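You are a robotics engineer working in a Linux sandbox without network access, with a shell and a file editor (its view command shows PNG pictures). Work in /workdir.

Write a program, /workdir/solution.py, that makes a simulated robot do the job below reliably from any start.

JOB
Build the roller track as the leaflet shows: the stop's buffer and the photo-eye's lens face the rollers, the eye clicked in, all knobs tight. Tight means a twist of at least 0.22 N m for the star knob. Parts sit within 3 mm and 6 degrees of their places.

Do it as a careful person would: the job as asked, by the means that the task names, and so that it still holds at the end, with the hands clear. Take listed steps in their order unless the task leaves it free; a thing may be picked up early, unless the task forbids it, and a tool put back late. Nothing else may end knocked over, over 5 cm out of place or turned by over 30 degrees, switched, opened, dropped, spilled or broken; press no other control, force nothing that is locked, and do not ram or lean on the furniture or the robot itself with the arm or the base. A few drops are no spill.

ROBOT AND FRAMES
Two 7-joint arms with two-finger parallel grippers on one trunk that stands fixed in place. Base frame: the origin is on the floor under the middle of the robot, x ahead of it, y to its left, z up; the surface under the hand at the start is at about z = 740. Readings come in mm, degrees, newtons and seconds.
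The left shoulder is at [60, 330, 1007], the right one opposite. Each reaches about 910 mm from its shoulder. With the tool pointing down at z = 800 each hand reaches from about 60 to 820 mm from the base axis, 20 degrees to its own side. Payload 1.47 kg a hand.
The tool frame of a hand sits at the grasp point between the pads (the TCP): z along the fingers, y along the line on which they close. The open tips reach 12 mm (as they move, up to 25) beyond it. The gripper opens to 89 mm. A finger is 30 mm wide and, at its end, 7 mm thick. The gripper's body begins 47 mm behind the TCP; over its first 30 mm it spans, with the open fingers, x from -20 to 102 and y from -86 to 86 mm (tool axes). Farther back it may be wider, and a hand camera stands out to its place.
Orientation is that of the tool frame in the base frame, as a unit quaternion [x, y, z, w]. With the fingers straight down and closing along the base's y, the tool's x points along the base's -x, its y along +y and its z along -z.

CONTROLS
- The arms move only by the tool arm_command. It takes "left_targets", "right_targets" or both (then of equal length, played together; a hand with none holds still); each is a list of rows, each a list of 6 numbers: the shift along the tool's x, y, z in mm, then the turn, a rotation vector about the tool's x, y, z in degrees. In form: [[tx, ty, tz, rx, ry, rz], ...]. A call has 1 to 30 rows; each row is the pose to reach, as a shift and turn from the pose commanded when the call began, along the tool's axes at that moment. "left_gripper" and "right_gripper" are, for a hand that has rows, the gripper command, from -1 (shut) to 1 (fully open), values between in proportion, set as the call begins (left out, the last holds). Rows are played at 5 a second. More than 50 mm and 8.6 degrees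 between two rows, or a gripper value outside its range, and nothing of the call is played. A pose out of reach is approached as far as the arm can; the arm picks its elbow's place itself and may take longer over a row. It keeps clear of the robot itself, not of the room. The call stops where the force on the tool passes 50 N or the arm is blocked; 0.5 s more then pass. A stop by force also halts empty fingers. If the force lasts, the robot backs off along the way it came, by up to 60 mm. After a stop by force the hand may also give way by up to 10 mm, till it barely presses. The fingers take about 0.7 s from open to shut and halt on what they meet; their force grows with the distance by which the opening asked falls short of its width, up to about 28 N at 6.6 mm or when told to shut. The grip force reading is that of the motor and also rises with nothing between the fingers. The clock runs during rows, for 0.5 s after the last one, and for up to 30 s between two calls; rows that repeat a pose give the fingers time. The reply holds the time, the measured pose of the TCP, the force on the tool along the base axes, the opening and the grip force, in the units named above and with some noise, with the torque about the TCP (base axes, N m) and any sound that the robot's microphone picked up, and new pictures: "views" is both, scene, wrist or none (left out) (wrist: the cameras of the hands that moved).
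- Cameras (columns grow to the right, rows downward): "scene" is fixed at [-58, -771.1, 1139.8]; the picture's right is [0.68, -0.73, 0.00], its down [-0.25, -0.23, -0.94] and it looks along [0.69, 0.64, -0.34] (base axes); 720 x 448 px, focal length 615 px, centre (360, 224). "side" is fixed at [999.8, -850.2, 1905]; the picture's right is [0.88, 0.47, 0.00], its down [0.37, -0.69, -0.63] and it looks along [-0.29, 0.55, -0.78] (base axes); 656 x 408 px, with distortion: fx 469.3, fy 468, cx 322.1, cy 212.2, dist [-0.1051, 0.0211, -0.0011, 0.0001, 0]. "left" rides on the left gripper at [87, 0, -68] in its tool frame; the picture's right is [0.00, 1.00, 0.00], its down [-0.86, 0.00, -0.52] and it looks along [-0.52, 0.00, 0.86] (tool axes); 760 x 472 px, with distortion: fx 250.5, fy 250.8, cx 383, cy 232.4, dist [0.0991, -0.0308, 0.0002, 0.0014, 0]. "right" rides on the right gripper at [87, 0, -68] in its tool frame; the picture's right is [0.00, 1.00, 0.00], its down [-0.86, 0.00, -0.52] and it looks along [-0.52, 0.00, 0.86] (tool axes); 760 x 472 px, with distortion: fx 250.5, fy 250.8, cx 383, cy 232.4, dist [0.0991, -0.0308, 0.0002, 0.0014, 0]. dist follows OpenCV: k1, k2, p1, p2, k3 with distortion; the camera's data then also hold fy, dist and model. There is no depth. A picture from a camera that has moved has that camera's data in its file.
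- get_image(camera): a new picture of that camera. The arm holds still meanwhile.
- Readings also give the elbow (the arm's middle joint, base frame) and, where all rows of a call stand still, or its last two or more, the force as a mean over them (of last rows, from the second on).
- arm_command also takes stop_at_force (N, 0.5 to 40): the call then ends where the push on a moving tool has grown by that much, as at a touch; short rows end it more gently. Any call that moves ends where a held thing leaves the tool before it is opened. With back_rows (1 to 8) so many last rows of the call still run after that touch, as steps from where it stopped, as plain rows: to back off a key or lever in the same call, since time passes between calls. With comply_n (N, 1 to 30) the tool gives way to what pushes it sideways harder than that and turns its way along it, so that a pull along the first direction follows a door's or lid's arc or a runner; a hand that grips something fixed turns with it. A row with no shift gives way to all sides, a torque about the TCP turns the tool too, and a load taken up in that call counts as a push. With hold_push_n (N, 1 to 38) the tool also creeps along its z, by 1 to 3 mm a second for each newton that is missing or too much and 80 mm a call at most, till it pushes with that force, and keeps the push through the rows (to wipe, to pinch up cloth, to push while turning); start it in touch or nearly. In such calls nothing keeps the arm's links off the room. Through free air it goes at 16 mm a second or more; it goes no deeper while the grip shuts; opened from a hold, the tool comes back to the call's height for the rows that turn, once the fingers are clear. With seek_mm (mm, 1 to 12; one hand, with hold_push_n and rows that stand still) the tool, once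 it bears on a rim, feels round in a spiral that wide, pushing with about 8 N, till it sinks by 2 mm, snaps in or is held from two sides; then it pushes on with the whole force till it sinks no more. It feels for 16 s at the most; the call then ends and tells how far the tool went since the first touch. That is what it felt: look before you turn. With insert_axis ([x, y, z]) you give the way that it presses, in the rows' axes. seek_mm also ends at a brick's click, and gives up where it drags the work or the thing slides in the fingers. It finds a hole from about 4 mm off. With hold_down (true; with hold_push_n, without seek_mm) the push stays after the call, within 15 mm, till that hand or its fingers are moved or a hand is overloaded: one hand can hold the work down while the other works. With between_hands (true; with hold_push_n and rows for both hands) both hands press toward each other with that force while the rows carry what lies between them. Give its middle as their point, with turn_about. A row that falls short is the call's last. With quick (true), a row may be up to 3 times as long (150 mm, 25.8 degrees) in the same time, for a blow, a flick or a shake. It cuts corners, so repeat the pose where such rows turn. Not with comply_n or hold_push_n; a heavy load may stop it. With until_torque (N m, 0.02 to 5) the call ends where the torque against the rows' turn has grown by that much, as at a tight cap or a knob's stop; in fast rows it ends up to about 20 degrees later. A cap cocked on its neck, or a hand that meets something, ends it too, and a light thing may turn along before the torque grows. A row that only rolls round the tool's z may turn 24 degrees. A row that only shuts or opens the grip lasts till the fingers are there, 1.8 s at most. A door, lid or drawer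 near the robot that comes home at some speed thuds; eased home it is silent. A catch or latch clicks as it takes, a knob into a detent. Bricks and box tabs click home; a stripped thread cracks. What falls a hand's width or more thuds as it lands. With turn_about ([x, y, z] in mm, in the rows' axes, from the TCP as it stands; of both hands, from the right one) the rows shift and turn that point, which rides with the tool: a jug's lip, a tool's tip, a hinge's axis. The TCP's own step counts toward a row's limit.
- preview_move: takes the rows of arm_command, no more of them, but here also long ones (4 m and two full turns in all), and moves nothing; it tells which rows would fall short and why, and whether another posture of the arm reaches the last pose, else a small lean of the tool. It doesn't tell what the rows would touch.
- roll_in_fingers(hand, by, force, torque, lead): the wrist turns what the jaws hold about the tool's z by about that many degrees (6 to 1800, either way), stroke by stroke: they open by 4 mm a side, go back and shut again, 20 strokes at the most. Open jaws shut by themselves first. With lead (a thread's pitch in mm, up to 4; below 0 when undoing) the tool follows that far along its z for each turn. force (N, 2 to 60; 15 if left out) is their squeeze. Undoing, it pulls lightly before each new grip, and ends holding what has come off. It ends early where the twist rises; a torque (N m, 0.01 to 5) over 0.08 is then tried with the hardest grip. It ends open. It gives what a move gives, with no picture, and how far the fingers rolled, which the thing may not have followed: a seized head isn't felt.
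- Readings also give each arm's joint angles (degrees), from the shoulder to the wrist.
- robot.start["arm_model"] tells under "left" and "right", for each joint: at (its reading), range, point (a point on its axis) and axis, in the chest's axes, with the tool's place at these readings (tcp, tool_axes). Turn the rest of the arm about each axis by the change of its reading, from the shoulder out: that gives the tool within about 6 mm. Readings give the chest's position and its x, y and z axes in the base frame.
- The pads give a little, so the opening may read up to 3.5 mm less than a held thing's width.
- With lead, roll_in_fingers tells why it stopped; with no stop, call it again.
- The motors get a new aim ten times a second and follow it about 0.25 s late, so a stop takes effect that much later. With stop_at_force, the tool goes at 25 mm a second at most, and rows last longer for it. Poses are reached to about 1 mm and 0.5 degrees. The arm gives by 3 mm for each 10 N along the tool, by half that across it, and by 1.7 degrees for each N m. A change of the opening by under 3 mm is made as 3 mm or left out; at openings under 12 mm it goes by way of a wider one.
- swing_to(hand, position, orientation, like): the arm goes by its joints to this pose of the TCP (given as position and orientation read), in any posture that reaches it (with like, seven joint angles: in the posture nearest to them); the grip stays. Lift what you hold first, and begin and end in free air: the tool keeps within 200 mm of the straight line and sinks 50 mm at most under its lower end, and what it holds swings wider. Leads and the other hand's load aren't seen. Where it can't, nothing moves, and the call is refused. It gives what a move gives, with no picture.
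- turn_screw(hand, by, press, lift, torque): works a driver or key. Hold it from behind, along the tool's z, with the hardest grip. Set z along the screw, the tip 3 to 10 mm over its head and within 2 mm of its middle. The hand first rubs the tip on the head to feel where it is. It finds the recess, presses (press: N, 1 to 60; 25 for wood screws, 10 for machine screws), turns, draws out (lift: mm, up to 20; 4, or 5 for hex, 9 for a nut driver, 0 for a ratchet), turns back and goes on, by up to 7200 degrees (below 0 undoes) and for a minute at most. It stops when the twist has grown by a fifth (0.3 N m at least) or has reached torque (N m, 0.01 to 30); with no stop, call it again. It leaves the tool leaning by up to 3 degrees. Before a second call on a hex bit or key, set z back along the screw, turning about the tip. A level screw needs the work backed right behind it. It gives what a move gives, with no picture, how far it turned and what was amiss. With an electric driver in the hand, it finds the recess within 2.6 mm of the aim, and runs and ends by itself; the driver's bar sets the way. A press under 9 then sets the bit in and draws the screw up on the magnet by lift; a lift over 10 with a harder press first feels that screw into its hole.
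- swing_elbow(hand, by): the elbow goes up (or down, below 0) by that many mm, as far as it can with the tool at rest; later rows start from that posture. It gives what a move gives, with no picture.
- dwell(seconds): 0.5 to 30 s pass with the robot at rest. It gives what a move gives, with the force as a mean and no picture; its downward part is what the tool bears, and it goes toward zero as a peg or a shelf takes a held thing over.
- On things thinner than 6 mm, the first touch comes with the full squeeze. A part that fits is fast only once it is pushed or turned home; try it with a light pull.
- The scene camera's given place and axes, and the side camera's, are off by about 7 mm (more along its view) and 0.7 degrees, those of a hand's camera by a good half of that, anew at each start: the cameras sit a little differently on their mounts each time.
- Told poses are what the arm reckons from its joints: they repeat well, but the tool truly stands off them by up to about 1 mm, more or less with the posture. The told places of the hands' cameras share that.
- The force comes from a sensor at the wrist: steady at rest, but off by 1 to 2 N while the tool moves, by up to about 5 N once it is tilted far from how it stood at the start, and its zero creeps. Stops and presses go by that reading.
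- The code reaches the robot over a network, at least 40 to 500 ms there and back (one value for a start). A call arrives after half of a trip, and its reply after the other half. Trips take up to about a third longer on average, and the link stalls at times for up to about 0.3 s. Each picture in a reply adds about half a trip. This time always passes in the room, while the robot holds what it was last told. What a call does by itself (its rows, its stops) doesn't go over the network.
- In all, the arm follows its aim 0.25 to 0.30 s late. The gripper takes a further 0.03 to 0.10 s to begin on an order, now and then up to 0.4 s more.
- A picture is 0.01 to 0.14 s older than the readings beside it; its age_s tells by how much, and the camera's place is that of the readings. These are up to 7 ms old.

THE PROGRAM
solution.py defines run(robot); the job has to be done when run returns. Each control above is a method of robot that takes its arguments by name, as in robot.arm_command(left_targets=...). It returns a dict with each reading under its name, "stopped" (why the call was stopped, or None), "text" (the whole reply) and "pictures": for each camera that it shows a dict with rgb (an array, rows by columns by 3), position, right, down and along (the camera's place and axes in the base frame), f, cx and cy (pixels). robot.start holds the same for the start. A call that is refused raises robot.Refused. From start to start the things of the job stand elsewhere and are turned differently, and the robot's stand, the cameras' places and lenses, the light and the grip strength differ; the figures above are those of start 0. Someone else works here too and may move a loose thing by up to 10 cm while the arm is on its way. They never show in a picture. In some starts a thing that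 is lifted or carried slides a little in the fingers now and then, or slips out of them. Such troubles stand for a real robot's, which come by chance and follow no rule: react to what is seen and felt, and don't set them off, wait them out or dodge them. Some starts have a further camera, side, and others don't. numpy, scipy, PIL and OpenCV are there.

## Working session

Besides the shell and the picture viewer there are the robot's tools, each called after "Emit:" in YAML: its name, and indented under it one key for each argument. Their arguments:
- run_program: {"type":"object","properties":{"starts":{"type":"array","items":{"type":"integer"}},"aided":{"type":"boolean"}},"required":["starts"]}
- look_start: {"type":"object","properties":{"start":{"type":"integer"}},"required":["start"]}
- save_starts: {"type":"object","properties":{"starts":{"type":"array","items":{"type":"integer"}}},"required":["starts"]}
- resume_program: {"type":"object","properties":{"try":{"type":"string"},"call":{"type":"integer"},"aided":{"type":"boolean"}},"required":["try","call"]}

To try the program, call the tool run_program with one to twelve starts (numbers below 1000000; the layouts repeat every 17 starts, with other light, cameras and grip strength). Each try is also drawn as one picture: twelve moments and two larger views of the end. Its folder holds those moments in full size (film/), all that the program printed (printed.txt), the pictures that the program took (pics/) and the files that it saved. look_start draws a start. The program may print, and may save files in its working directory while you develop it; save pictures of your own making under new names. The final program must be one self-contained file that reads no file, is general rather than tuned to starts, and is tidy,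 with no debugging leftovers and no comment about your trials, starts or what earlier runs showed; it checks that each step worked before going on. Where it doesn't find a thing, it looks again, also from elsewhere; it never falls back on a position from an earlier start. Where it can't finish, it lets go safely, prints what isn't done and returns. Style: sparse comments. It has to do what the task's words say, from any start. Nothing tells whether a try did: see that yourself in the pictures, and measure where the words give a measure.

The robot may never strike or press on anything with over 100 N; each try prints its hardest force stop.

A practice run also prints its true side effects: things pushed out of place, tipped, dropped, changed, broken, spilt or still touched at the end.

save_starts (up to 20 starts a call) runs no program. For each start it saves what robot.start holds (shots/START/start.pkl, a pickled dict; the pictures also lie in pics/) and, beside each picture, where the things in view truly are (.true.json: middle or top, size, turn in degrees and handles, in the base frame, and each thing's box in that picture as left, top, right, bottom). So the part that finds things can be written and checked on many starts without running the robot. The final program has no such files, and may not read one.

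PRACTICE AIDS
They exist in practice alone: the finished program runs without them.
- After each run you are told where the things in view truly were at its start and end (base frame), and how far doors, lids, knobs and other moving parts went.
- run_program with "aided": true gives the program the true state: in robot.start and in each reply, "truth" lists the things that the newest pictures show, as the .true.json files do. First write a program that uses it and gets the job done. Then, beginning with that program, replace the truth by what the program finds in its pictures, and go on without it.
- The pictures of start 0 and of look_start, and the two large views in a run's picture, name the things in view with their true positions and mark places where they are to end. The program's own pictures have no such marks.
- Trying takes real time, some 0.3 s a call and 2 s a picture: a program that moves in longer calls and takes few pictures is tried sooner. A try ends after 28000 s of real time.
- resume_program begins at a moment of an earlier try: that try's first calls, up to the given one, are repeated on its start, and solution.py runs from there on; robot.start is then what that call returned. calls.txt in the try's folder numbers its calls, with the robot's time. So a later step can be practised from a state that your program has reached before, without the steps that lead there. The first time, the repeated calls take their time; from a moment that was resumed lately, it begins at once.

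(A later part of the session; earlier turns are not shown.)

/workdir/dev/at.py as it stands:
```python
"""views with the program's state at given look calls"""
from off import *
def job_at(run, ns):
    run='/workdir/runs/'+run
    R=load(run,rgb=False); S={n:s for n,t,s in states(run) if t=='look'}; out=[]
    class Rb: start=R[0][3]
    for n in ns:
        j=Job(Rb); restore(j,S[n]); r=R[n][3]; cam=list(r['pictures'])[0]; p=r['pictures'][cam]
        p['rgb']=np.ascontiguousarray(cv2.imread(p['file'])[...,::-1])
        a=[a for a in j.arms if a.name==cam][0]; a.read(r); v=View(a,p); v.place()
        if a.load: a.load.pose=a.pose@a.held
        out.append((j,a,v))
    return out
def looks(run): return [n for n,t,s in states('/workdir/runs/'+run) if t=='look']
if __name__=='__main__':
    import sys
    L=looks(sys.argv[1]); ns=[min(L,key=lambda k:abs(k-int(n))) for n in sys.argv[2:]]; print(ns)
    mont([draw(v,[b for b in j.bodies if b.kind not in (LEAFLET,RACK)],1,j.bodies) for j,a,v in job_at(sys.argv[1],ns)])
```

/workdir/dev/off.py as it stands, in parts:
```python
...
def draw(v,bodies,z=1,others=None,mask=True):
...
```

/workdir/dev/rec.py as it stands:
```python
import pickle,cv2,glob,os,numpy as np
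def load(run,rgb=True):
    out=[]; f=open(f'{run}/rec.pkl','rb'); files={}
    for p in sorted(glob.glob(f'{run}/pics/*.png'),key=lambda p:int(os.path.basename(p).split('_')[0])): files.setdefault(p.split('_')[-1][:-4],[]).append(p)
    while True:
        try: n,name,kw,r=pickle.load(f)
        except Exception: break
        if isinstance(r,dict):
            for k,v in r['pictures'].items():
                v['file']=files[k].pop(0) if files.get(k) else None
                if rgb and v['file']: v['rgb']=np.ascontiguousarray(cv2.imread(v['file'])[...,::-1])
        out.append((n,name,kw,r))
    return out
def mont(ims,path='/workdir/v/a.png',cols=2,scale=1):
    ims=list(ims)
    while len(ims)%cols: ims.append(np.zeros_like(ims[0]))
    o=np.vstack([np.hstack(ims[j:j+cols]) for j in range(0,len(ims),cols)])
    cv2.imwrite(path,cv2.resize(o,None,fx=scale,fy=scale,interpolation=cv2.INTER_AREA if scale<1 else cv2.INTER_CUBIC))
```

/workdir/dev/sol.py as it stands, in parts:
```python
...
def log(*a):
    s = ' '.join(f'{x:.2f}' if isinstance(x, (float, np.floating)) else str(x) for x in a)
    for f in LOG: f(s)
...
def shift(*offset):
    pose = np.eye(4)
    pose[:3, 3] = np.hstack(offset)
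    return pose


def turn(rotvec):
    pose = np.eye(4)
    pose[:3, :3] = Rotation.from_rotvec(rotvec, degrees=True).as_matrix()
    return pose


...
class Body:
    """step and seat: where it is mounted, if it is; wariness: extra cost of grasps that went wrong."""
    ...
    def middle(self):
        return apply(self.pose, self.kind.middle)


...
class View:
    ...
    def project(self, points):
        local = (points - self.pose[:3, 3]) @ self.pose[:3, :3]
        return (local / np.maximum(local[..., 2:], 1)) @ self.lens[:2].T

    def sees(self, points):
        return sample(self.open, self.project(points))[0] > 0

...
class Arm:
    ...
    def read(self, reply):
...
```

```bash
cd /workdir && for r in 136 138 144; do echo == $r; awk '/MISCHIEF end stop/{f=1} /GAVE UP 5/{f=0} f' runs/016_start$r/log.txt | grep -v -e ' ? ' -e route -e support -e ' frame ' | cut -c1-190 | head -48; done
```

```text
== 136
[165 366] MISCHIEF end stop 66.45 [ -0.31 -15.43   0.  ]
[168 370] SETBACK the end stop slipped out
[171 374]   elbow left [-22.  15. -40. 108.   7.  53.  28.]
[175 383]   elbow right [ 18. -55.  48. 166.  22.  50.  58.]
[180 392]   rival star knob 0.16 0.84 [ 27.44 -14.8    0.  ]
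[180 392]   inspected star knob [ 453.54 -240.41  754.8 ] [ 27.44 -14.8    0.  ]
[180 392]   rival spacer 0.00 0.70 [56.81 -1.46  0.  ]
[180 392]   inspected spacer [ 452.7 -114.1  756. ] [56.81 -1.46  0.  ]
[180 392] search end stop [ 386.88 -138.69  755.05] [ -8. -96.  -8.] None 0.47
[180 392] move end stop [152.    0.   25.7] left cost 33.02 from [ 386.88 -138.69  755.05] to [ 352.  -162.1  840. ] lean 60.00
[180 392]   elbow right [ 57. -64. -57. 165. -35.  56. -47.]
[184 431]   rival end stop 0.47 0.56 [0.35 5.32 0.  ]
[184 431]   seen end stop 0.56 [4.46 6.25 0.  ] [  -0.     -0.   -178.64]
[184 431] SETBACK the end stop was not where it had been
[189 446]   rival end stop 0.54 0.54 [-0. -0.  0.]
[189 446] move end stop [152.    0.   25.7] right cost 32.97 from [ 387.18 -140.5   755.06] to [ 363.72 -289.61  840.  ] lean 60.00
[191 453]   rival end stop 0.45 0.45 [-0.   -0.04 -0.  ]
[191 453]   seen end stop 0.45 [-1.   -1.42 -0.01] [ 0.  -0.  -0.1]
[194 460]   rival end stop 0.40 0.51 [ 2.62 -0.28  0.01]
[194 460]   close 0.51 [66.35 -9.29  0.02] [   0.     -0.02 -178.05]
[195 463]   gripped 68.50 [-0.04 -0.06  0.34] [-0.94 -0.34  1.57]
[195 463] SETBACK the fingers missed the end stop
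[199 472]   elbow right [  2. -48.  55. 160.  23.  45.  53.]
[204 481]   inspected guide rail [ 617.63 -232.28  749.39] [ 0.37 -0.19  0.01]
[204 481]   inspected star knob [ 453.76 -240.46  754.8 ] [ 0.22 -0.06  0.  ]
[204 481]   inspected spacer [ 509.17 -150.14  756.01] [ 0.85  0.34 -0.01]
[204 481]   inspected spacer [ 452.63 -114.24  756.  ] [-0.07 -0.14  0.  ]
[204 481]   rival end stop 0.60 0.60 [-0.    0.06  0.  ]
[204 481]   inspected end stop [ 385.44 -138.28  755.05] [-0.76  3.64 -0.  ]
[204 481]   elbow right [ 58. -48. -55. 160. -25.  45. -52.]
[207 502]   rival end stop 0.55 0.55 [ 0.02 -0.01  0.01]
[207 502] move end stop [152.    0.   25.7] left cost 35.31 from [ 385.35 -139.7   755.06] to [ 352.  -162.1  840. ] lean 60.00
[210 515]   rival end stop 0.46 0.43 [0.61 0.03 0.  ]
[210 515]   seen end stop 0.46 [ 0.68 -2.14 -0.01] [ 0.   -0.   -0.16]
[213 523]   rival end stop 0.37 0.48 [2.25 0.06 0.02]
[213 523]   close 0.37 [-0.51 -1.19  0.  ] [ 0.   -0.    0.05]
[214 527]   gripped 68.50 [-0.19 -0.37 -0.21] [-0.99  0.    0.96]
[214 527] SETBACK the fingers missed the end stop
[216 530]   elbow left [  93.  -69. -122.   55.  -32.  100. -122.]
[217 531]   elbow flipped left [ 109.  -58. -162.   56.    0.   94. -137.]
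[223 548]   elbow right [  9. -42.  47. 161.  13.  43.  61.]
[228 557]   inspected guide rail [ 617.41 -232.14  749.41] [-0.22  0.14  0.01]
[228 557]   inspected star knob [ 453.47 -240.36  754.8 ] [-0.3  0.1  0. ]
[228 557]   inspected spacer [ 508.96 -150.06  756.  ] [-0.21  0.09 -0.01]
[228 557]   inspected spacer [ 452.43 -114.1   756.  ] [-0.2   0.14  0.  ]
[228 557]   rival end stop 0.61 0.61 [0.01 0.05 0.01]
[228 557]   inspected end stop [ 384.48 -137.99  755.05] [-1.56  3.84  0.  ]
[228 557] move end stop [152.    0.   25.7] right cost 36.39 from [ 384.48 -137.99  755.05] to [ 363.72 -379.61  840.  ] lean 53.00
== 138
[194 472] MISCHIEF end stop 56.01 [-0.03  4.67 -0.11]
[197 477] SETBACK the end stop slipped out
[206 492] search end stop [343.07  21.03 755.05] [-132.   -5. -118.] None 0.57
[206 492]   elbow left [-13. -37. -57. 154. -15.  40. -57.]
[215 527] search end stop [342.91  21.04 755.06] [-132.   -5. -118.] None 0.55
[215 527] SETBACK the end stop was not where it had been
[217 549] move end stop [152.    0.   25.7] left cost inf from [343.52  21.09 760.82] to [ 493.45 -207.76  765.7 ] lean 15.00
[217 549]   elbow left [-19. -38. -47. 150. -10.  49. -58.]
[220 557]   elbow left [-71. -29.  45. 155.  -1.  38.  69.]
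[225 566] search end stop [342.9   20.58 755.05] [-132.   -5. -118.] None 0.57
[225 566] SETBACK the end stop cannot be gripped
[227 589]   elbow left [-19. -39. -47. 150. -10.  48. -58.]
[232 601]   elbow left [-63. -26.  36. 155.  -8.  39.  75.]
[237 610] search end stop [343.07  20.73 755.05] [-132.   -5. -118.] None 0.57
[237 610] SETBACK the end stop was not where it had been
[239 631]   elbow left [-22. -37. -44. 150.  -7.  48. -60.]
[248 650] search end stop [343.17  21.04 755.05] [-132.   -5. -118.] None 0.56
[248 650] SETBACK the end stop was not where it had been
[250 668] move end stop [152.    0.   25.7] left cost inf from [343.78  21.08 760.82] to [ 493.45 -207.76  765.7 ] lean 15.00
[250 668]   elbow left [-22. -37. -44. 150.  -6.  48. -60.]
[253 676]   elbow left [-80. -34.  54. 154.  10.  39.  62.]
[258 685] search end stop [342.85  22.17 755.05] [-132.   -5. -118.] None 0.56
[258 685] SETBACK the end stop cannot be gripped
[260 709] move end stop [152.    0.   25.7] left cost inf from [343.46  22.22 760.82] to [ 493.45 -207.76  765.7 ] lean 15.00
[260 709]   elbow left [-24. -35. -42. 150.  -4.  48. -62.]
[263 717]   elbow left [-85. -39.  60. 154.  19.  40.  54.]
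[268 727] search end stop [343.08  20.92 755.05] [-132.   -5. -118.] None 0.56
[268 727] SETBACK the end stop cannot be gripped
== 144
[188 411] MISCHIEF end stop 68.09 [ -3.33 -11.13   0.02]
[191 416] SETBACK the end stop slipped out
[200 430]   inspected spacer [ 368.82 -113.19  756.  ] [-0.27  0.25 -0.01]
[200 430] search end stop [400.72   6.94 755.05] [-132.   -3. -119.] None 0.59
[200 430] move end stop [152.    0.   25.7] left cost inf from [400.72   6.94 755.05] to [ 560.18 -163.25  765.7 ] lean 15.00
[200 430] shift spacer left 7.37 [ 370. -210.  756.]
[200 430]   elbow left [  4. -30. -65. 148. -11.  37. -59.]
[203 450]   rival spacer 0.03 0.67 [ 22.27 -67.7   -0.  ]
[203 450]   seen spacer 0.67 [ 22.27 -67.7   -0.  ] [ 0.01 -0.01 -0.  ]
[203 450] SETBACK the spacer was not where it had been
[205 453] move end stop [152.    0.   25.7] left cost inf from [400.72   6.94 755.05] to [ 560.18 -163.25  765.7 ] lean 15.00
[205 453]   elbow left [ -8.  24. -49. 112.  14.  49.  57.]
[208 458]   elbow left [  5. -12. -30. 144. -39.  45.  96.]
[211 463]   elbow left [  6. -23. -54. 152. -41.  25.  30.]
[214 468] search end stop [400.63   7.04 755.05] [-132.   -3. -119.] None 0.57
[214 468] SETBACK the end stop cannot be gripped
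[216 484] move end stop [152.    0.   25.7] left cost inf from [400.63   7.04 755.05] to [ 560.18 -163.25  765.7 ] lean 15.00
[216 484]   elbow left [-11. -24. -48. 142.   3.  45. -66.]
[223 500] search end stop [400.57   6.75 755.05] [-132.   -3. -119.] None 0.57
[223 500] SETBACK the end stop cannot be gripped
[225 517] move end stop [152.    0.   25.7] left cost inf from [400.57   6.75 755.05] to [ 560.18 -163.25  765.7 ] lean 15.00
[225 517]   elbow left [-16. -22. -43. 142.   7.  46. -69.]
[232 532] search end stop [400.6    6.81 755.05] [-132.   -3. -119.] None 0.56
[232 532] SETBACK the end stop cannot be gripped
[234 549] move end stop [152.    0.   25.7] left cost inf from [400.6    6.81 755.05] to [ 560.18 -163.25  765.7 ] lean 15.00
[234 549]   elbow left [-21. -21. -39. 142.  10.  46. -72.]
[237 556]   elbow left [-62. -13.  35. 145. -20.  38.  82.]
[242 565] search end stop [400.53   6.81 755.05] [-132.   -3. -119.] None 0.56
[242 565] SETBACK the end stop cannot be gripped
[244 582] move end stop [152.    0.   25.7] left cost inf from [400.53   6.81 755.05] to [ 560.18 -163.25  765.7 ] lean 15.00
[250 596] search end stop [400.61   6.54 755.05] [-132.   -3. -119.] None 0.55
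[250 596] SETBACK the end stop cannot be gripped
```

```bash
cd /workdir/dev && cat > t7.py <<'EOF'
from at import *
import sys
ims=[]
for run,ns,p in (('016_start136',[175,178,180],[386,-138,755]),('016_start138',[202,204,206],[343,21,755]),('016_start144',[196,198,200],[400,7,755])):
    L=looks(run); ns=[min(L,key=lambda k:abs(k-n)) for n in ns]; print(ns)
    for j,a,v in job_at(run,ns):
        c=v.project(np.array([p],float))[0].astype(int); r=130
        im=cv2.copyMakeBorder(v.rgb[...,::-1],r,r,r,r,0)[c[1]:c[1]+2*r,c[0]:c[0]+2*r]
        ims.append(cv2.resize(im,(400,400),interpolation=cv2.INTER_CUBIC))
mont(ims,cols=3)
EOF
python3 t7.py
```

```text
[175, 178, 180]
[202, 204, 206]
[196, 198, 200]
```

View /workdir/v/a.png

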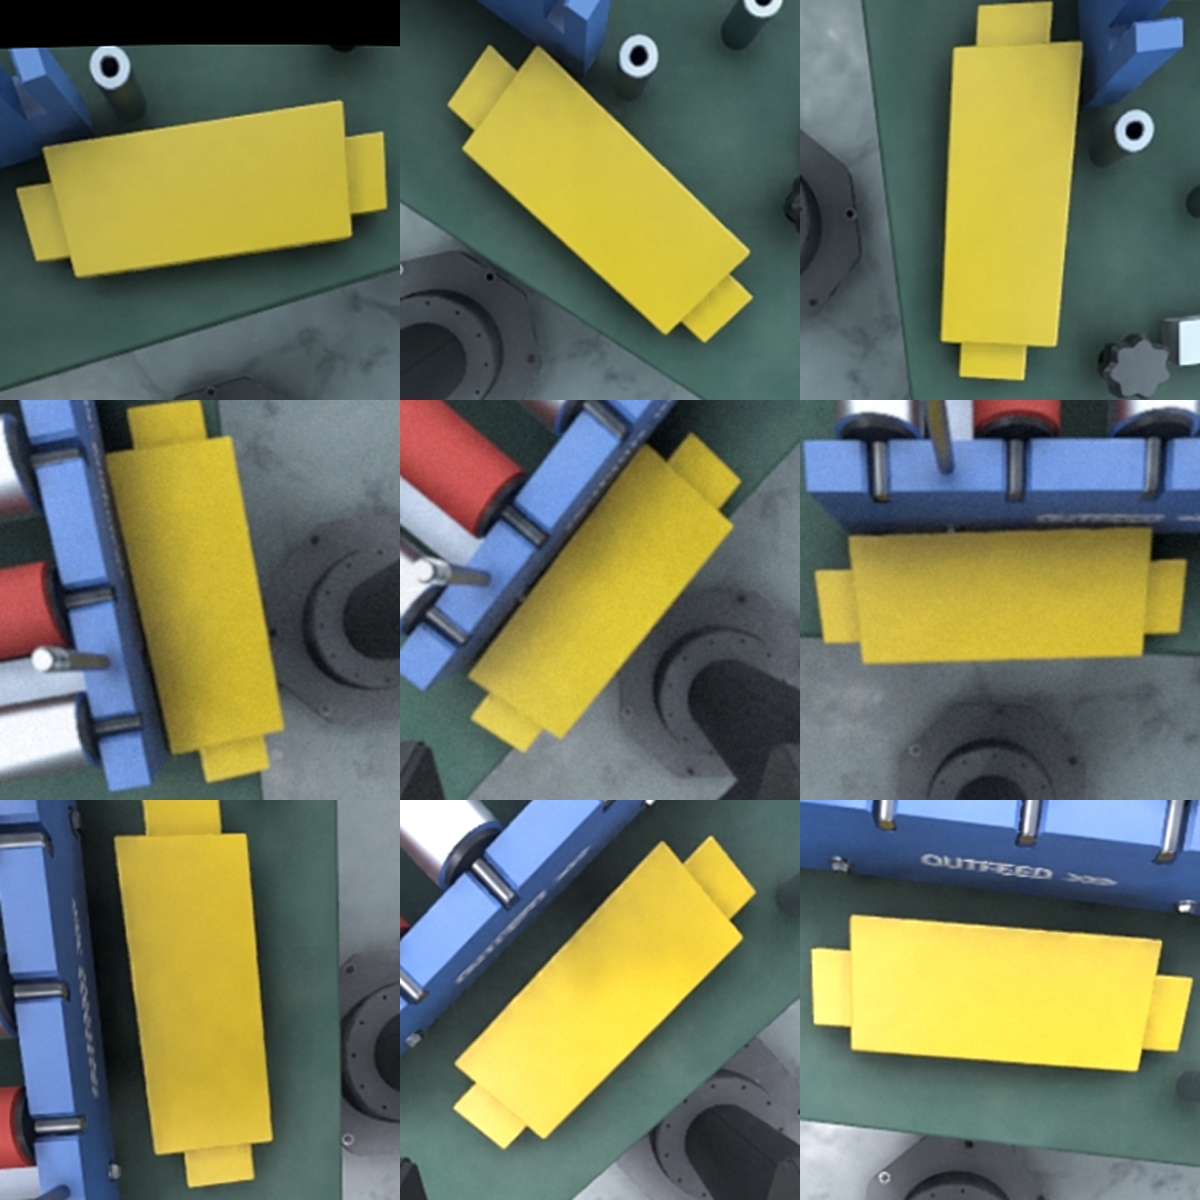

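```bash
cd /workdir && for d in runs/01[2345]*; do n=$(grep -c . $d/printed.txt); s=$(grep -h 'slipped out' $d/log.txt | sed -e 's/.*SETBACK the //' -e 's/ slipped out//' | tr '\n' ','); [ -n "$s" ] && echo "$d $s"; done; ls -d runs/01[2345]* | wc -l; cat dev/slips.py | head -40; grep -h "search" runs/01[2345]*/log.txt | cut -c1-150 | head -40
```

```text
runs/012_start73 guide rail,
runs/012_start78 steel roller,end stop,end stop,end stop,
runs/012_start82 star knob,
runs/012_start83 spacer,guide rail,
runs/013_start110 end stop,
runs/013_start113 steel roller,
runs/015_start125 steel roller,
runs/015_start131 steel roller,star knob,
runs/015_start135 steel roller,spacer,
32
from rec import *
import sys,re
for d in sorted(glob.glob('/workdir/runs/0*_start*')):
    if not os.path.exists(d+'/rec.pkl') or not os.path.exists(d+'/log.txt'): continue
    try: R=load(d,False)
    except Exception as e: continue
    L=open(d+'/log.txt').read()
    gr=[int(m) for m in re.findall(r'\[(\d+) \d+\]   gripped',L)]
    mv=[(int(a),b) for a,b in re.findall(r'\[(\d+) \d+\] (?:move|aside|shift) (\w+.\w+)',L)]
    for n,name,kw,r in R:
        if isinstance(r,dict) and 'left the tool' in (r.get('stopped') or ''):
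            h='left' if 'left_targets' in kw else 'right'
            g=max([k for k in gr if k<n],default=n-2); r0=R[g][3]
            print(d[-12:],n,'pick no',gr.index(g) if g in gr else -1,([b for a,b in mv if a<n] or ['?'])[-1],'calls after grip',n-g,'dt %.1f'%(r['time']-r0['time']),'moved',(np.array(r[h+'_position'])-r0[h+'_position']).round(),r['stopped'][:18],'thud' in r['text'])
[229 543] search guide rail [array([ 533.94, -175.13,  753.03])]
[74 180] search steel roller [array([548.12, 306.03, 770.65])]
[174 366] search end stop [array([383.36, -32.09, 773.  ])]
[190 399] search end stop [array([382.01, -19.17, 773.02])]
[226 461] search end stop []
[234 479] search end stop []
[241 496] search end stop []
[250 519] search end stop []
[259 542] search end stop []
[266 561] search end stop []
[273 576] search end stop []
[282 598] search end stop []
[291 621] search end stop []
[300 642] search end stop []
[307 658] search end stop []
[316 680] search end stop []
[325 702] search end stop []
[334 722] search end stop []
[342 740] search end stop []
[351 761] search end stop []
[360 784] search end stop []
[369 804] search end stop []
[376 820] search end stop []
[387 844] search end stop []
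[396 867] search end stop []
[55 167] search steel roller []
[61 181] search steel roller [array([809.07, 489.06, 757.93])]
[483 880] search star knob []
[489 891] search star knob [array([ 411.88, -141.13,  753.75])]
[498 911] search star knob [array([ 572.13, -206.63,  753.75])]
[163 368] search spacer [array([586.65, -74.89, 750.  ])]
[251 554] search guide rail [array([ 565.47, -189.25,  749.01])]
[72 185] search steel roller [array([664.87, 369.25, 758.84])]
[135 297] search steel roller []
[143 323] search steel roller [(array([1079.62,  496.52,  759.61]), array([  0.,   0., 180.]))]
[149 341] search steel roller []
[156 356] search steel roller [(array([386.23, 506.51, 759.31]), array([ -0.,  -0., 174.]))]
[140 321] search end stop [(array([395.26,  16.13, 773.  ]), array([  0.,  -0., 165.]))]
[85 210] search steel roller [(array([493.39, 132.52, 778.74]), array([ 5.,  4., 84.]))]
[111 270] search steel roller []
```

```bash
cd /workdir && for r in 136 144; do echo == $r; awk '/MISCHIEF star knob/{n++} n>=3' runs/016_start$r/log.txt | grep -v -e ' ? ' -e route -e support -e ' frame ' -e elbow -e above | cut -c1-190 | head -44; done
```

```text
== 136
[693 1562] MISCHIEF star knob 61.93 [ 19.75 -14.59  -0.03]
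[696 1567] SETBACK the star knob slipped out
[706 1585]   rival end stop 0.59 0.60 [ 0.37 -0.11  0.  ]
[706 1585]   inspected end stop [ 382.24 -137.34  755.06] [0.19 0.44 0.  ]
[706 1585]   inspected star knob [547.61 -75.55 754.82] [0.98 0.12 0.01]
[706 1585] search star knob nothing
[713 1628] search star knob [472.63 -48.73 758.71] [-122.  -10. -122.] None 0.45
[713 1628] move star knob [-110.   -90.   119.2] right cost 28.64 from [547.61 -75.55 754.82] to [ 584.53 -205.47  757.92] lean 52.00
[715 1652]   seen star knob 0.69 [-0.41  0.57  0.01] [ 0. -0.  0.]
[719 1658]   close 0.62 [1.94 3.23 0.07] [-0. -0. -0.]
[720 1660]   gripped 21.60 [ 1.08 -0.24  3.93] [2.05 0.3  0.62]
[723 1669]   load 0.67 [ 2.14  2.09 -0.56] [-1.83  1.11  1.43]
[725 1674]   stop right stopped in row 15 (right hand): the force on the tool changed by as much as was asked; the commanded pose now  [ 576.2 -215.6  770.4] [ 1.7  0.  -1.4]
[725 1674]   put down [ 0.42  0.19 -0.94] [ 1.7  0.  -1.4]
[727 1677] move star knob [-110.   -90.   119.2] right cost 14.26 from [ 595.99 -195.4   757.92] to [450.42 188.39 859.2 ] lean 60.00
[729 1681]   rival star knob 0.53 0.48 [-2.28  2.07 -2.15]
[729 1681]   seen star knob 0.53 [-1.16  0.33  1.18] [-0.    0.    7.26]
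[732 1687]   close 0.00 [0. 0. 0.] [-0.  0. -0.]
[733 1690]   gripped 38.80 [-0.22  0.77 -0.  ] [ 1.79 -0.05 -1.4 ]
[736 1697]   load 0.86 [ 0.33 -0.2   0.05] [0.08 0.28 0.15]
[738 1700]   load 0.85 [ 0.05 -0.01  0.06] [0.09 0.12 0.16]
[740 1703]   stop right stopped in row 8 (right hand): the force on the tool changed by as much as was asked; the commanded pose now l [449.8 174.6 888.6] [ 1.7 -0.2 -1. ]
[740 1703]   lowered (0, 0, 0) left -0.20 of 5.80 [ 0.09 -0.68 -0.2 ] [ 1.7 -0.2 -1. ] [0.21 0.01 0.27]
[743 1707]   verify star knob 0.80 [-0.71  0.06 -0.27] [0.22 0.29 0.  ]
[743 1707] move star knob [ 70.  -90.  119.2] left cost inf from [472.63 -48.73 758.71] to [449.13   7.94 859.2 ] lean 30.00
[743 1707] shift end stop left 10.15 [ 537.05 -170.46  761.39]
[746 1718]   rival end stop 0.33 0.57 [-1.59  0.37 -0.  ]
[746 1718]   seen end stop 0.57 [-0.36 -0.63 -0.  ] [ -0.    -0.02 179.8 ]
[746 1718] SETBACK the end stop was not where it had been
[748 1723] move star knob [ 70.  -90.  119.2] left cost inf from [472.63 -48.73 758.71] to [449.13   7.94 859.2 ] lean 30.00
[748 1723] shift end stop left 10.16 [ 544.43 -182.04  761.39]
[750 1726]   rival end stop 0.49 0.49 [ 0.   -0.01 -0.  ]
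[750 1726]   seen end stop 0.49 [ 0.1  -0.43  0.  ] [0.  0.  0.2]
[753 1733]   close 0.33 [0.09 0.13 0.  ] [ 0.   -0.   -0.27]
[754 1736]   gripped 68.50 [ 0.49 -0.19  0.26] [-1.1  -1.12  1.61]
[754 1736] SETBACK the fingers missed the end stop
[764 1757]   rival end stop 0.60 0.60 [-0.03 -0.18  0.  ]
[764 1757]   inspected end stop [ 378.7  -136.19  755.06] [-0.95  1.82 -0.01]
[764 1757]   rival star knob 0.51 0.42 [ 6.49 -3.24 -0.  ]
[764 1757]   inspected star knob [473.2  -45.66 758.71] [0.57 3.07 0.  ]
[764 1757] move star knob [ 70.  -90.  119.2] left cost inf from [473.2  -45.66 758.71] to [449.13   7.94 859.2 ] lean 30.00
[764 1757] shift end stop left 11.64 [ 514.48 -257.04  761.39]
[768 1798]   rival end stop 0.56 0.56 [ 0.  0. -0.]
[768 1798]   seen end stop 0.56 [-0.27 -1.83  0.  ] [0.   0.   0.13]
== 144
[665 1484] MISCHIEF star knob 54.02 [ 11.37 -14.71  -0.42]
[668 1489] SETBACK the star knob slipped out
[679 1510] search star knob [ 752.27 -422.61  758.71] [ 52. -79.  52.] None 0.72
[679 1510] move star knob [-110.   -90.   119.2] right cost 15.95 from [ 752.27 -422.61  758.71] to [467.26  97.15 859.2 ] lean 52.00
[681 1533]   rival star knob 0.58 0.45 [ 0.38 -0.65 -2.14]
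[681 1533]   seen star knob 0.58 [0.59 1.1  0.  ] [-0.    0.    4.33]
[684 1539]   close 0.40 [-0.42  0.46 -0.  ] [-0.    0.   -0.42]
[685 1541]   gripped 38.90 [-0.25  0.08  0.01] [ 0.24 -0.22 -0.52]
[688 1550]   load 0.69 [-0.69 -1.13  0.34] [0.06 0.43 0.08]
[690 1552]   load 0.73 [-0.01 -0.37  0.29] [ 0.   -0.16  0.  ]
[692 1556]   stop right stopped in row 6 (right hand): the force on the tool changed by as much as was asked; the commanded pose now l [454.9  95.4 897.6] [ 1.1 -0.1  0. ]
[692 1556]   lowered (0, 0, 0) left 5.15 of 5.80 [0.11 0.45 5.15] [ 1.1 -0.1  0. ] [0.   0.04 0.07]
[695 1559]   load 0.72 [ 0.05 -0.01  0.16] [-0.05 -0.24 -0.06]
[697 1563]   stop right stopped in row 9 (right hand): the force on the tool changed by as much as was asked; the commanded pose now l [454.2  95.3 897.4] [ 1.  -0.5  0. ]
[697 1563]   lowered (0, 0, 0) left 5.16 of 5.80 [ 0.21 -0.07  5.16] [ 1.  -0.5  0. ] [-0.02  0.05  0.07]
[700 1566]   load 0.74 [-0.15 -0.15  0.06] [-0.04 -0.18 -0.05]
[702 1570]   stop right stopped in row 6 (right hand): the force on the tool changed by as much as was asked; the commanded pose now l [454.5  94.7 897.7] [ 1.  -0.2 -0.2]
[702 1570]   lowered (0.9, 0, 0) left 5.57 of 5.80 [0.38 0.03 5.57] [ 1.  -0.2 -0.2] [0.02 0.05 0.09]
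[705 1573]   load 0.72 [-0.04  0.04  0.07] [-0.04 -0.13 -0.06]
[707 1577]   stop right stopped in row 8 (right hand): the force on the tool changed by as much as was asked; the commanded pose now l [454.5  96.4 897.6] [ 1.  -0.1 -0.1]
[707 1577]   lowered (-0.9, 0, 0) left 5.57 of 5.80 [ 0.2  -0.04  5.57] [ 1.  -0.1 -0.1] [-0.02  0.07  0.07]
[710 1580]   load 0.72 [-0.11 -0.18  0.03] [-0.02 -0.16 -0.03]
[712 1584]   stop right stopped in row 8 (right hand): the force on the tool changed by as much as was asked; the commanded pose now l [455.1  95.7 897.6] [ 0.9 -0.2 -0.2]
[712 1584]   lowered (0, 0.9, 0) left 5.64 of 5.80 [ 0.12 -0.12  5.64] [ 0.9 -0.2 -0.2] [-0.01  0.06  0.08]
[715 1587]   load 0.70 [0.08 0.19 0.04] [-0.06 -0.25 -0.07]
[717 1591]   stop right stopped in row 6 (right hand): the force on the tool changed by as much as was asked; the commanded pose now l [453.5  96.3 897.5] [ 1.1 -0.1 -0.1]
[717 1591]   lowered (0, -0.9, 0) left 5.62 of 5.80 [-0.45  0.03  5.62] [ 1.1 -0.1 -0.1] [0.01 0.03 0.08]
[720 1594]   load 0.72 [0.03 0.   0.  ] [-0.04 -0.15 -0.05]
[722 1598]   stop right stopped in row 8 (right hand): the force on the tool changed by as much as was asked; the commanded pose now l [454.2  96.  897.5] [ 1.2 -0.2 -0.1]
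[722 1598]   lowered (0, 0, 0.5) left 5.68 of 5.80 [-0.05 -0.21  5.68] [ 1.2 -0.2 -0.1] [-0.02  0.06  0.06]
[725 1601]   load 0.71 [-0.13  0.05 -0.05] [-0.04 -0.05 -0.06]
[727 1605]   stop right stopped in row 6 (right hand): the force on the tool changed by as much as was asked; the commanded pose now l [454.8  95.3 897.3] [ 1.2 -0.3 -0.3]
[727 1605]   lowered (0, 0, -0.5) left 5.43 of 5.80 [0.38 0.44 5.43] [ 1.2 -0.3 -0.3] [-0.01  0.05  0.08]
[730 1608]   load 0.77 [ 0.03 -0.02 -0.01] [-0.04 -0.07 -0.05]
[732 1611]   stop right stopped in row 6 (right hand): the force on the tool changed by as much as was asked; the commanded pose now l [455.6  94.8 897.6] [ 1.1 -0.2 -0.4]
[732 1611]   lowered (1.3, 1.3, 0) left 5.74 of 5.80 [-0.4   0.24  5.74] [ 1.1 -0.2 -0.4] [0.   0.04 0.1 ]
[735 1614]   load 0.73 [-0.01  0.04  0.1 ] [-0.04 -0.09 -0.05]
[737 1618]   stop right stopped in row 6 (right hand): the force on the tool changed by as much as was asked; the commanded pose now l [452.9  96.7 897.5] [ 1.   0.  -0.2]
[737 1618]   lowered (-1.3, -1.3, 0) left 5.75 of 5.80 [-0.14 -0.08  5.75] [ 1.   0.  -0.2] [0.   0.04 0.09]
[740 1621]   load 0.73 [-0.04 -0.04  0.04] [-0.03 -0.15 -0.04]
[742 1624]   stop right stopped in row 6 (right hand): the force on the tool changed by as much as was asked; the commanded pose now l [453.1  94.9 897.5] [ 1.1 -0.1  0.2]
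[742 1624]   lowered (1.3, -1.3, 0) left 5.82 of 5.80 [-0.59  0.    5.82] [ 1.1 -0.1  0.2] [0.01 0.05 0.09]
[745 1628]   load 0.81 [ 0.23 -0.09  0.07] [-0.02  0.   -0.03]
[747 1631]   stop right stopped in row 6 (right hand): the force on the tool changed by as much as was asked; the commanded pose now l [455.5  97.1 897.3] [ 1.  -0.1 -0.3]
```

```bash
cd /workdir && dev/lg 016_start144 747 900 ' \? |route|support| frame |elbow|above|stop right|stop left|load' 2>/dev/null| cut -c1-170 | head -60; cat dev/crop.py
```

```text
[747 1631] stop right stopped in row 6 (right hand): the force on the tool changed by as much as was asked; the commanded pose now l [455.5 97.1 897.3] [ 1. -0.1 -0.3]
[747 1631] lowered (-1.3, 1.3, 0) left 5.70 of 5.80 [-0.16 -0. 5.7 ] [ 1. -0.1 -0.3] [0.01 0.02 0.08]
[750 1634] ? hand (0, 0, 0) 0.70 0.70 [ 0.15 -0.08 -0.05 0.08 0.06 0. ]
[750 1634] ? hand (0, 3, 0) 0.70 0.65 [ 0.09 -0.07 2.62 0.07 0.19 0. ]
[750 1634] ? hand (0, 8, 0) 0.66 0.57 [ 0. -0.02 7.1 0.06 0.33 0. ]
[750 1634] ? hand (0, 14, 0) 0.56 0.38 [-0.16 0.14 12.02 0.03 0.43 0. ]
[750 1634] ? hand (0, 0, 0) 0.72 0.60 [ 0.47 -0.07 0.36 0.16 -1.17 -0.01]
[750 1634] ? hand (0, 0, -9) 0.71 0.54 [-0.21 -0.04 0.75 0.4 5.97 0.13]
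[750 1634] ? hand (0, 0, 9) 0.67 0.26 [-1.11 -0.21 -0.98 2.13 1.81 -0.31]
[750 1634] ? hand (0, 0, -20) 0.45 0.23 [-0.71 0.36 0.05 0.98 2.88 0.39]
[750 1634] ? hand (0, 0, 20) 0.64 -0.43 [-0.03 0.08 -1.15 3.82 -7.3 -1.46]
[750 1634] ? hand (0, 0, -32) 0.36 -0.04 [-0.92 0.43 2.09 1.8 4.38 1.19]
[750 1634] ? hand (0, 0, 32) 0.37 -0.47 [-0.84 0.16 -0.23 3.31 -3.08 -2.09]
[750 1634] ? hand (0, 6, 0) 0.68 0.55 [-0.1 -0.04 5.19 0.1 0.9 0.01]
[750 1634] ? hand (0, 6, -9) 0.71 0.51 [-0.41 -0.02 6.01 0.41 6.54 0.13]
[750 1634] ? hand (0, 6, 9) 0.62 0.25 [-0.61 -0.18 3.4 1.99 -0.94 -0.32]
[750 1634] ? hand (0, 6, -20) 0.45 0.19 [-1.1 0.5 4.47 1.06 3.84 0.43]
[750 1634] ? hand (0, 6, 20) 0.59 0.37 [-0.7 -0.05 3.48 -0.85 -5.68 0.25]
[750 1634] ? hand (0, 6, -32) 0.31 -0.01 [-1.89 0.47 3.95 1.21 5.59 0.82]
[750 1634] ? hand (0, 6, 32) 0.48 0.05 [-1.94 0.14 -0.41 -2.01 -2.03 1.22]
[750 1634] ? hand (0, 12, 0) 0.57 0.38 [-0.97 0.15 9.33 -0.1 3.72 0.04]
[750 1634] ? hand (0, 12, -9) 0.64 0.36 [-0.65 0.07 11.04 0.4 7.22 0.14]
[750 1634] ? hand (0, 12, 9) 0.54 0.33 [-1.48 0.08 8.37 -0.59 1.12 0.1 ]
[750 1634] ? hand (0, 12, -20) 0.40 0.07 [-2.12 0.53 6.9 1.22 7.27 0.52]
[750 1634] ? hand (0, 12, 20) 0.46 0.21 [-1.43 0.02 7.22 -0.89 -3.12 0.29]
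[750 1634] ? hand (0, 12, -32) 0.24 0.03 [-2.56 0.51 2.29 0.07 2.97 0.08]
[750 1634] ? hand (0, 12, 32) 0.43 0.11 [-2.17 0.32 3.15 -1.4 -1.71 0.85]
[750 1634] load 0.70 [-0.17 0.03 -0.05] [-0.05 0.06 -0.06]
[750 1634] frame 0.75 [-0.16 0.04 0.04] [ 0. -0. 0.02]
[751 1636] above [-0.09 0.46 12.54] [-0.19 0.06 -0.05]
[752 1638] stop right stopped in row 9 (right hand): the force on the tool changed by as much as was asked; the commanded pose now l [453.2 94. 891.5] [ 1.7 1.9 -3.7]
[752 1638] lowered (2.4, 0, 0) left -0.16 of 5.80 [-0.71 -1.23 -0.16] [ 1.7 1.9 -3.7] [-0.17 -0.12 0.08]
[755 1642] frame 0.77 [ 0.42 -0.17 0.04] [ 0. -0. 0.06]
[755 1642] verify star knob 0.87 [-1.06 -0.64 0.4 ] [-0.42 -0.16 -0. ]
[755 1642] move star knob [ 70. -90. 119.2] left cost inf from [671.47 129.69 758.71] to [470. -82.12 859.2 ] lean 30.00
[755 1642] elbow right [108. 34. -50. 109. 129. -21. -79.]
[756 1644] route right [ 370. -400. 1000.] inward 0 height 800 gap 13.00 14
[758 1652] route left [628.34 212.21 895. ] inward 0 height 800 gap 91.65 12
[760 1657] route left [623.95 145.25 905.64] inward 0 height 925 gap 19.62 13
[762 1661] route left [587.88 88.67 895. ] inward 0 height 925 gap 19.72 14
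[764 1666] ? star knob [602.57 -29.25 758.71] hunch 0.28 fit 0.37
[764 1666] ? star knob [528.39 -18.21 758.71] hunch 0.25 fit 0.00
[764 1666] ? star knob [607.98 -35.23 759.47] hunch 0.28 fit 0.33
[764 1666] ? star knob [527.61 -21.91 759.12] hunch 0.25 fit 0.00
[764 1666] search star knob nothing
[764 1666] elbow left [-70. 25. 45. 110. 3. 41. -64.]
[765 1670] route left [500. 400. 950.] inward 0 height 800 gap 28.52 9
[767 1674] elbow left [-46. -31. 56. 146. 40. 33. -19.]
[768 1676] route left [650. 400. 950.] inward 0 height 800 gap 145.03 4
[770 1678] route left [470. 130. 960.] inward 0 height 800 gap 41.37 9
[772 1682] ? star knob [589.07 -18.06 758.71] hunch 0.35 fit 0.18
[772 1682] ? star knob [544.24 -23.35 758.71] hunch 0.26 fit 0.02
[772 1682] ? star knob [625.36 -96.65 758.71] hunch 0.26 fit 0.07
[772 1682] ? star knob [613.38 -14.34 756.39] hunch 0.23 fit 0.39
[772 1682] ? star knob [625.99 -22.32 754.8 ] hunch 0.23 fit 0.16
[772 1682] ? star knob [588.73 -24.63 758.86] hunch 0.35 fit 0.09
[772 1682] ? star knob [543.72 -24.21 758.66] hunch 0.26 fit 0.05
[772 1682] ? star knob [624.91 -95.24 759.14] hunch 0.26 fit 0.18
[772 1682] ? star knob [616.68 -20.94 756.88] hunch 0.23 fit 0.28
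[772 1682] ? star knob [621. -31.54 755.19] hunch 0.23 fit 0.08
from at import *
import sys
def crops(run,ns,kind,z=4,h=45,pick=None):
    L=looks(run); ns=[min(L,key=lambda k:abs(k-int(n))) for n in ns]; ims=[]
    for n,(j,a,v) in zip(ns,job_at(run,ns)):
        c=j.loose(kind); b=min(c,key=lambda b:norm(b.middle()-a.pose[:3,3]))
        u,w=(v.project(b.middle())*z).astype(int); H=h*z
        cut=lambda im:cv2.copyMakeBorder(im,H,H,H,H,0)[max(w,0):max(w,0)+2*H,max(u,0):max(u,0)+2*H]
        im=cut(draw(v,[],z,mask=False)); im=np.uint8(255*(im/255.)**.6); cv2.putText(im,str(n),(3,15),0,.5,(0,255,255))
        ims.append(im)
    return ims
if __name__=='__main__':
    ims=crops(sys.argv[1],sys.argv[3:],getattr(sol,sys.argv[2]),4,42)
    ims=[cv2.resize(i,(336,336)) for i in ims]; ims+=[ims[0]*0]*(-len(ims)%4)
    cv2.imwrite('/workdir/v/a.png',np.vstack([np.hstack(ims[i:i+4]) for i in range(0,len(ims),4)]))
```

```bash
cd /workdir && for r in 136 138 141 144; do echo == $r; awk '/MISCHIEF photo/{n++} n>=1' runs/016_start$r/log.txt | grep -e MISCH -e 'search .*\[' -e 'thud' -e 'search.*nothing' -e GAVE | cut -c1-130 | uniq -c -f2 | head -42; done
```

```text
== 136
      1 [276 706] MISCHIEF photo-eye 75.27 [-23.86 -18.16  -0.08]
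      1 [277 708]   text heard: thud
      1 [289 728] search photo-eye [ 710.83 -193.33  755.  ] [60. 82. 82.] None 0.88
      1 [378 894] MISCHIEF spacer 52.06 [ -9.99 -13.8   -0.28]
      1 [393 921] search spacer [ 531.97 -181.45  750.  ] [87. 27. 27.] None 0.61
      1 [435 1036] MISCHIEF spacer 96.55 [-14.92 -23.29  -0.07]
      1 [436 1038]   text heard: thud
      1 [448 1060] search spacer [ 514.51 -186.87  750.  ] [86. 31. 31.] None 0.63
      1 [513 1206] MISCHIEF guide rail 59.12 [-16.87   0.45   0.17]
      1 [525 1226] search guide rail [ 615.05 -173.42  753.04] [ 16. 119. 119.] None 0.89
      1 [550 1280] MISCHIEF guide rail 73.18 [-5.12  1.43  0.03]
      1 [551 1281]   text heard: thud
      1 [562 1299] search guide rail [ 605.12 -204.32  749.08] [ -0.   0. 163.] None 0.87
      1 [614 1389] MISCHIEF star knob 95.61 [-26.32  11.58   0.24]
      1 [615 1391]   text heard: thud
      1 [630 1419] search star knob [546.63 -75.67 754.81] [-180.   -0.   -0.] None 0.73
      1 [655 1478] MISCHIEF star knob 77.36 [-20.37   9.41  -0.27]
      1 [667 1498] search star knob [ 461.88 -202.06  756.6 ] [-53. -54. -82.] None 0.55
      1 [693 1562] MISCHIEF star knob 61.93 [ 19.75 -14.59  -0.03]
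      1 [706 1585] search star knob nothing
      1 [713 1628] search star knob [472.63 -48.73 758.71] [-122.  -10. -122.] None 0.45
      1 [788 1846] search star knob [472.58 -54.08 758.71] [ -1. -90.  -1.] None 0.43
      1 [797 1891] search star knob [472.7  -52.85 758.71] [ -2. -90.  -2.] None 0.44
      1 [806 1938] search star knob [472.48 -54.28 758.71] [  2. -90.   2.] None 0.44
      1 [815 1985] search star knob [472.46 -53.49 758.71] [ -1. -90.  -1.] None 0.45
      1 [824 2032] search star knob [472.4  -53.42 758.71] [ -2. -90.  -2.] None 0.43
      1 [824 2032] GAVE UP 16
== 138
      1 [286 788] MISCHIEF photo-eye 70.73 [-27.86   3.67   0.06]
      1 [298 810] search photo-eye [ 698.1  -640.77  750.  ] [-91.  52.  91.] None 0.94
      1 [370 975] MISCHIEF spacer 64.45 [-16.59 -21.11   0.06]
      1 [371 977]   text heard: thud
      1 [382 996] search spacer [ 664.   -526.85  750.  ] [  18. -118. -118.] None 0.64
      1 [424 1086] MISCHIEF spacer 69.32 [-0.98 15.85 -0.1 ]
      1 [425 1088]   text heard: thud
      7 [441 1117] search spacer nothing
      1 [487 1242] search spacer [ 405.51 -560.46  816.  ] [ 89. -17. -17.] None 0.49
      9 [496 1274] search spacer nothing
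      1 [589 1504] search spacer [ 772.29 -343.07  756.  ] [ 0. -0.  0.] None 0.74
      7 [596 1521] search spacer nothing
      1 [642 1631] search spacer [ 404.97 -560.11  816.  ] [ 89. -16. -16.] None 0.52
      7 [653 1667] search spacer nothing
      1 [702 1783] search spacer [ 539.   -662.65  763.9 ] [ 65. -69. -74.] [8, 8, 8, 8, 8, 10] 0.51
     14 [735 1864] search spacer nothing
      1 [825 2103] search spacer [ 539.25 -662.91  763.44] [ 67. -69. -72.] [8, 8, 8, 8, 8, 10] 0.57
     12 [847 2169] search spacer nothing
      1 [933 2387] search spacer [ 772.1  -342.81  756.  ] [-0. -0.  0.] None 0.73
      7 [939 2402] search spacer nothing
      1 [985 2516] search spacer [ 405.18 -560.49  816.  ] [ 89. -17. -17.] None 0.51
      1 [985 2516] GAVE UP 10
      1 [997 2548] MISCHIEF guide rail 67.72 [-6.4  -0.56  0.05]
      1 [1009 2569] search guide rail [ 503.4  -360.19  749.06] [-0. -0.  2.] None 0.95
      1 [1035 2624] MISCHIEF guide rail 82.42 [-0.11 14.51  0.31]
      1 [1036 2625]   text heard: thud
      1 [1049 2646] search guide rail [ 487.91 -540.6   749.05] [-0. -0. 84.] None 0.94
      1 [1069 2691] search guide rail [ 470.64 -538.94  749.06] [ 0. -0. 74.] None 0.94
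      1 [1097 2754] MISCHIEF star knob 96.22 [25.93  9.63  0.12]
      1 [1109 2776] search star knob [ 380.91 -432.67  756.91] [-29. -63. -33.] None 0.54
      1 [1136 2858] MISCHIEF star knob 99.28 [10.44 14.01  0.04]
      1 [1137 2860]   text heard: thud
      1 [1149 2881] search star knob [ 351.3  -441.02  756.34] [-43. -58. -63.] None 0.56
      1 [1167 2947] search star knob [ 829.43 -353.17  756.75] [ -96.  -13. -143.] None 0.61
      1 [1270 3126] search star knob [ 478.76 -330.74  756.69] [ 25. -65.  42.] None 0.44
      1 [1300 3222] search star knob [ 477.77 -328.47  756.7 ] [ 24. -65.  42.] None 0.45
      1 [1319 3290] GAVE UP 14
      1 [1330 3309] MISCHIEF star knob 52.67 [  8.17 -19.29   0.13]
      1 [1343 3333] search star knob [ 558.4  -419.09  756.34] [-57. -50. -84.] None 0.60
      1 [1401 3452] search star knob [ 385.94 -389.9   754.82] [180.   0.   0.] None 0.74
      1 [1432 3528] search star knob [ 385.03 -391.16  754.81] [180.   0.   0.] None 0.75
      1 [1463 3606] search star knob [ 384.42 -391.86  754.82] [180.   0.   0.] None 0.75
== 141
      1 [217 497] MISCHIEF photo-eye 81.92 [-0.06 -0.12 -0.  ]
      1 [218 498]   text heard: thud
      1 [229 516] search photo-eye [ 750.24 -387.82  750.  ] [ 7. 90. -7.] None 0.90
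      1 [276 628] MISCHIEF spacer 59.03 [15.46 22.15 -0.03]
      1 [290 651] search spacer [ 750.01 -178.36  750.  ] [ 74. -60. -60.] None 0.54
      1 [331 733] MISCHIEF spacer 79.81 [ 0.01  0.04 -0.03]
      1 [332 734]   text heard: thud
      1 [343 752] search spacer [ 487.21 -227.    756.  ] [0. 0. 0.] None 0.79
      1 [404 873] MISCHIEF guide rail 68.98 [-18.87   1.16   0.21]
      1 [419 899] search guide rail [ 533.98 -193.25  749.06] [ 0. -0.  4.] None 0.88
      1 [447 970] MISCHIEF guide rail 66.50 [-28.13  -0.03   0.08]
      1 [459 990] search guide rail [ 616.9  -283.03  753.04] [  5. 125. 125.] None 0.87
      1 [478 1045] search guide rail [ 754.19 -396.4   749.07] [-0. -0. 45.] None 0.90
      1 [505 1113] MISCHIEF star knob 76.43 [ 20.69 -24.33   0.09]
      1 [519 1138] search star knob [ 515.15 -177.97  758.71] [110. -30. 110.] None 0.54
      1 [550 1206] MISCHIEF star knob 62.43 [13.14 19.82 -0.03]
      1 [565 1230] search star knob [ 565.57 -275.2   756.55] [ -82.  -25. -121.] None 0.49
      1 [591 1308] MISCHIEF star knob 91.16 [ 18.89 -20.29  -0.14]
      1 [592 1309]   text heard: thud
      1 [603 1329] search star knob [ 631.39 -199.51  758.71] [-24. -88. -24.] None 0.43
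      1 [659 1472] MISCHIEF star knob 65.21 [ 18.75 -17.98   0.06]
      1 [671 1494] search star knob [ 605.63 -212.8   756.69] [ 20. -66.  24.] None 0.53
== 144
      1 [272 659] MISCHIEF photo-eye 53.92 [-17.88 -22.72   0.27]
      1 [285 680] search photo-eye [ 552.23 -487.52  755.  ] [ 32. 109. 109.] None 0.90
      1 [339 790] MISCHIEF spacer 62.02 [-20.   -12.64  -0.32]
      1 [354 817] search spacer [ 401.21 -222.43  750.  ] [90.  6.  6.] None 0.64
      1 [402 922] MISCHIEF spacer 54.02 [ 11.22 -14.53   0.13]
      1 [416 944] search spacer [ 571.8  -399.95  750.  ] [90. -9. -9.] None 0.64
      1 [469 1055] MISCHIEF guide rail 71.43 [ 8.07 -0.16 -0.  ]
      1 [470 1057]   text heard: thud
      1 [481 1075] search guide rail [ 684.59 -258.07  749.04] [-0. -0. -1.] None 0.92
      1 [507 1126] MISCHIEF guide rail 89.74 [-0.02  0.01 -0.02]
      1 [508 1128]   text heard: thud
      1 [519 1146] search guide rail [ 683.97 -257.9   749.08] [-0. -0. -1.] None 0.93
      1 [549 1202] MISCHIEF star knob 60.77 [-28.73   3.46  -0.02]
      1 [561 1223] search star knob [ 756.04 -394.69  758.71] [ 24. -88.  24.] None 0.69
      1 [586 1281] MISCHIEF star knob 72.23 [-15.89  28.97  -0.12]
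      1 [587 1283]   text heard: thud, thud
      5 [598 1302] search star knob nothing
      1 [639 1428] search star knob [671.47 129.69 758.71] [-30. -86. -30.] None 0.72
      1 [665 1484] MISCHIEF star knob 54.02 [ 11.37 -14.71  -0.42]
      1 [679 1510] search star knob [ 752.27 -422.61  758.71] [ 52. -79.  52.] None 0.72
      2 [764 1666] search star knob nothing
      1 [781 1708] search star knob [668.3  126.65 758.71] [106. -36. 106.] None 0.64
      1 [789 1731] search star knob nothing
      1 [798 1748] search star knob [619.66  57.08 758.93] [ 66. -72.  65.] [8, 8, 8, 8, 8, 10] 0.00
      7 [808 1774] search star knob nothing
      1 [856 1918] search star knob [652.52 125.99 812.07] [ 23. -68.  40.] [8, 8, 8, 8, 8, 10] 0.52
      4 [865 1966] search star knob nothing
      1 [895 2045] search star knob [421.42 239.16 758.71] [ 35. -85.  35.] None 0.72
      4 [904 2068] search star knob nothing
      1 [938 2159] search star knob [420.17 239.92 758.71] [ 31. -86.  31.] None 0.68
      4 [948 2180] search star knob nothing
      1 [981 2269] search star knob [417.88 241.07 760.07] [ 30. -93.  25.] [8, 8, 8, 8, 8, 10] 0.65
      7 [990 2291] search star knob nothing
      1 [1039 2443] search star knob [647.23 125.27 822.6 ] [116.  -6. 127.] [8, 8, 8, 8, 8, 10] 0.64
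      1 [1039 2443] GAVE UP 16
```

```bash
cd /workdir/dev && cat > t8.py <<'EOF'
from at import *
import sys,re
def cases(run,kindname):
    txt=open('/workdir/runs/'+run+'/log.txt').read()
    for n,p,r,sl,sc in re.findall(r'\[(\d+) \d+\] search '+kindname+r' \[(.*?)\] \[(.*?)\] (None|\[.*\]) (\S+)',txt):
        yield int(n),np.array(p.split(),float),np.array(r.split(),float),float(sc)
if __name__=='__main__':
  kind=getattr(sol,sys.argv[1]); ims=[]
  for spec in sys.argv[2:]:
    run,ns=spec.split(':'); run='016_start'+run if len(run)<4 else run
    for n,p,r,sc in cases(run,kind.name):
        if str(n) not in ns.split(','): continue
        L=looks(run); i=L.index(n); J=job_at(run,L[i-2:i+1])
        b=Body(kind,turn(r)); b.pose=shift(p-b.middle())@b.pose
        for k,(j,a,v) in enumerate(J):
            v.rgb=(255*(v.rgb/255.)**0.65).astype(np.uint8)
            c=v.project(p[None])[0].astype(int); R=36; z=6
            if not v.sees(p[None])[0]: ims.append(np.zeros((216,216,3),np.uint8)); continue
            im=cv2.copyMakeBorder(draw(v,[b] if k==1 else [],3,[],False),3*R,3*R,3*R,3*R,0)[3*c[1]:3*c[1]+6*R,3*c[0]:3*c[0]+6*R].copy()
            cv2.putText(im,'%s %d %.2f'%(run[-3:],n,sc),(2,14),0,.5,(0,255,255)); ims.append(im)
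  mont(ims,cols=6)
EOF
python3 t8.py KNOB 136:667,713 138:1109,1149,1167,1270,1343 141:519,565,603,671 144:639,895,1039
```

```text
(no output)
```

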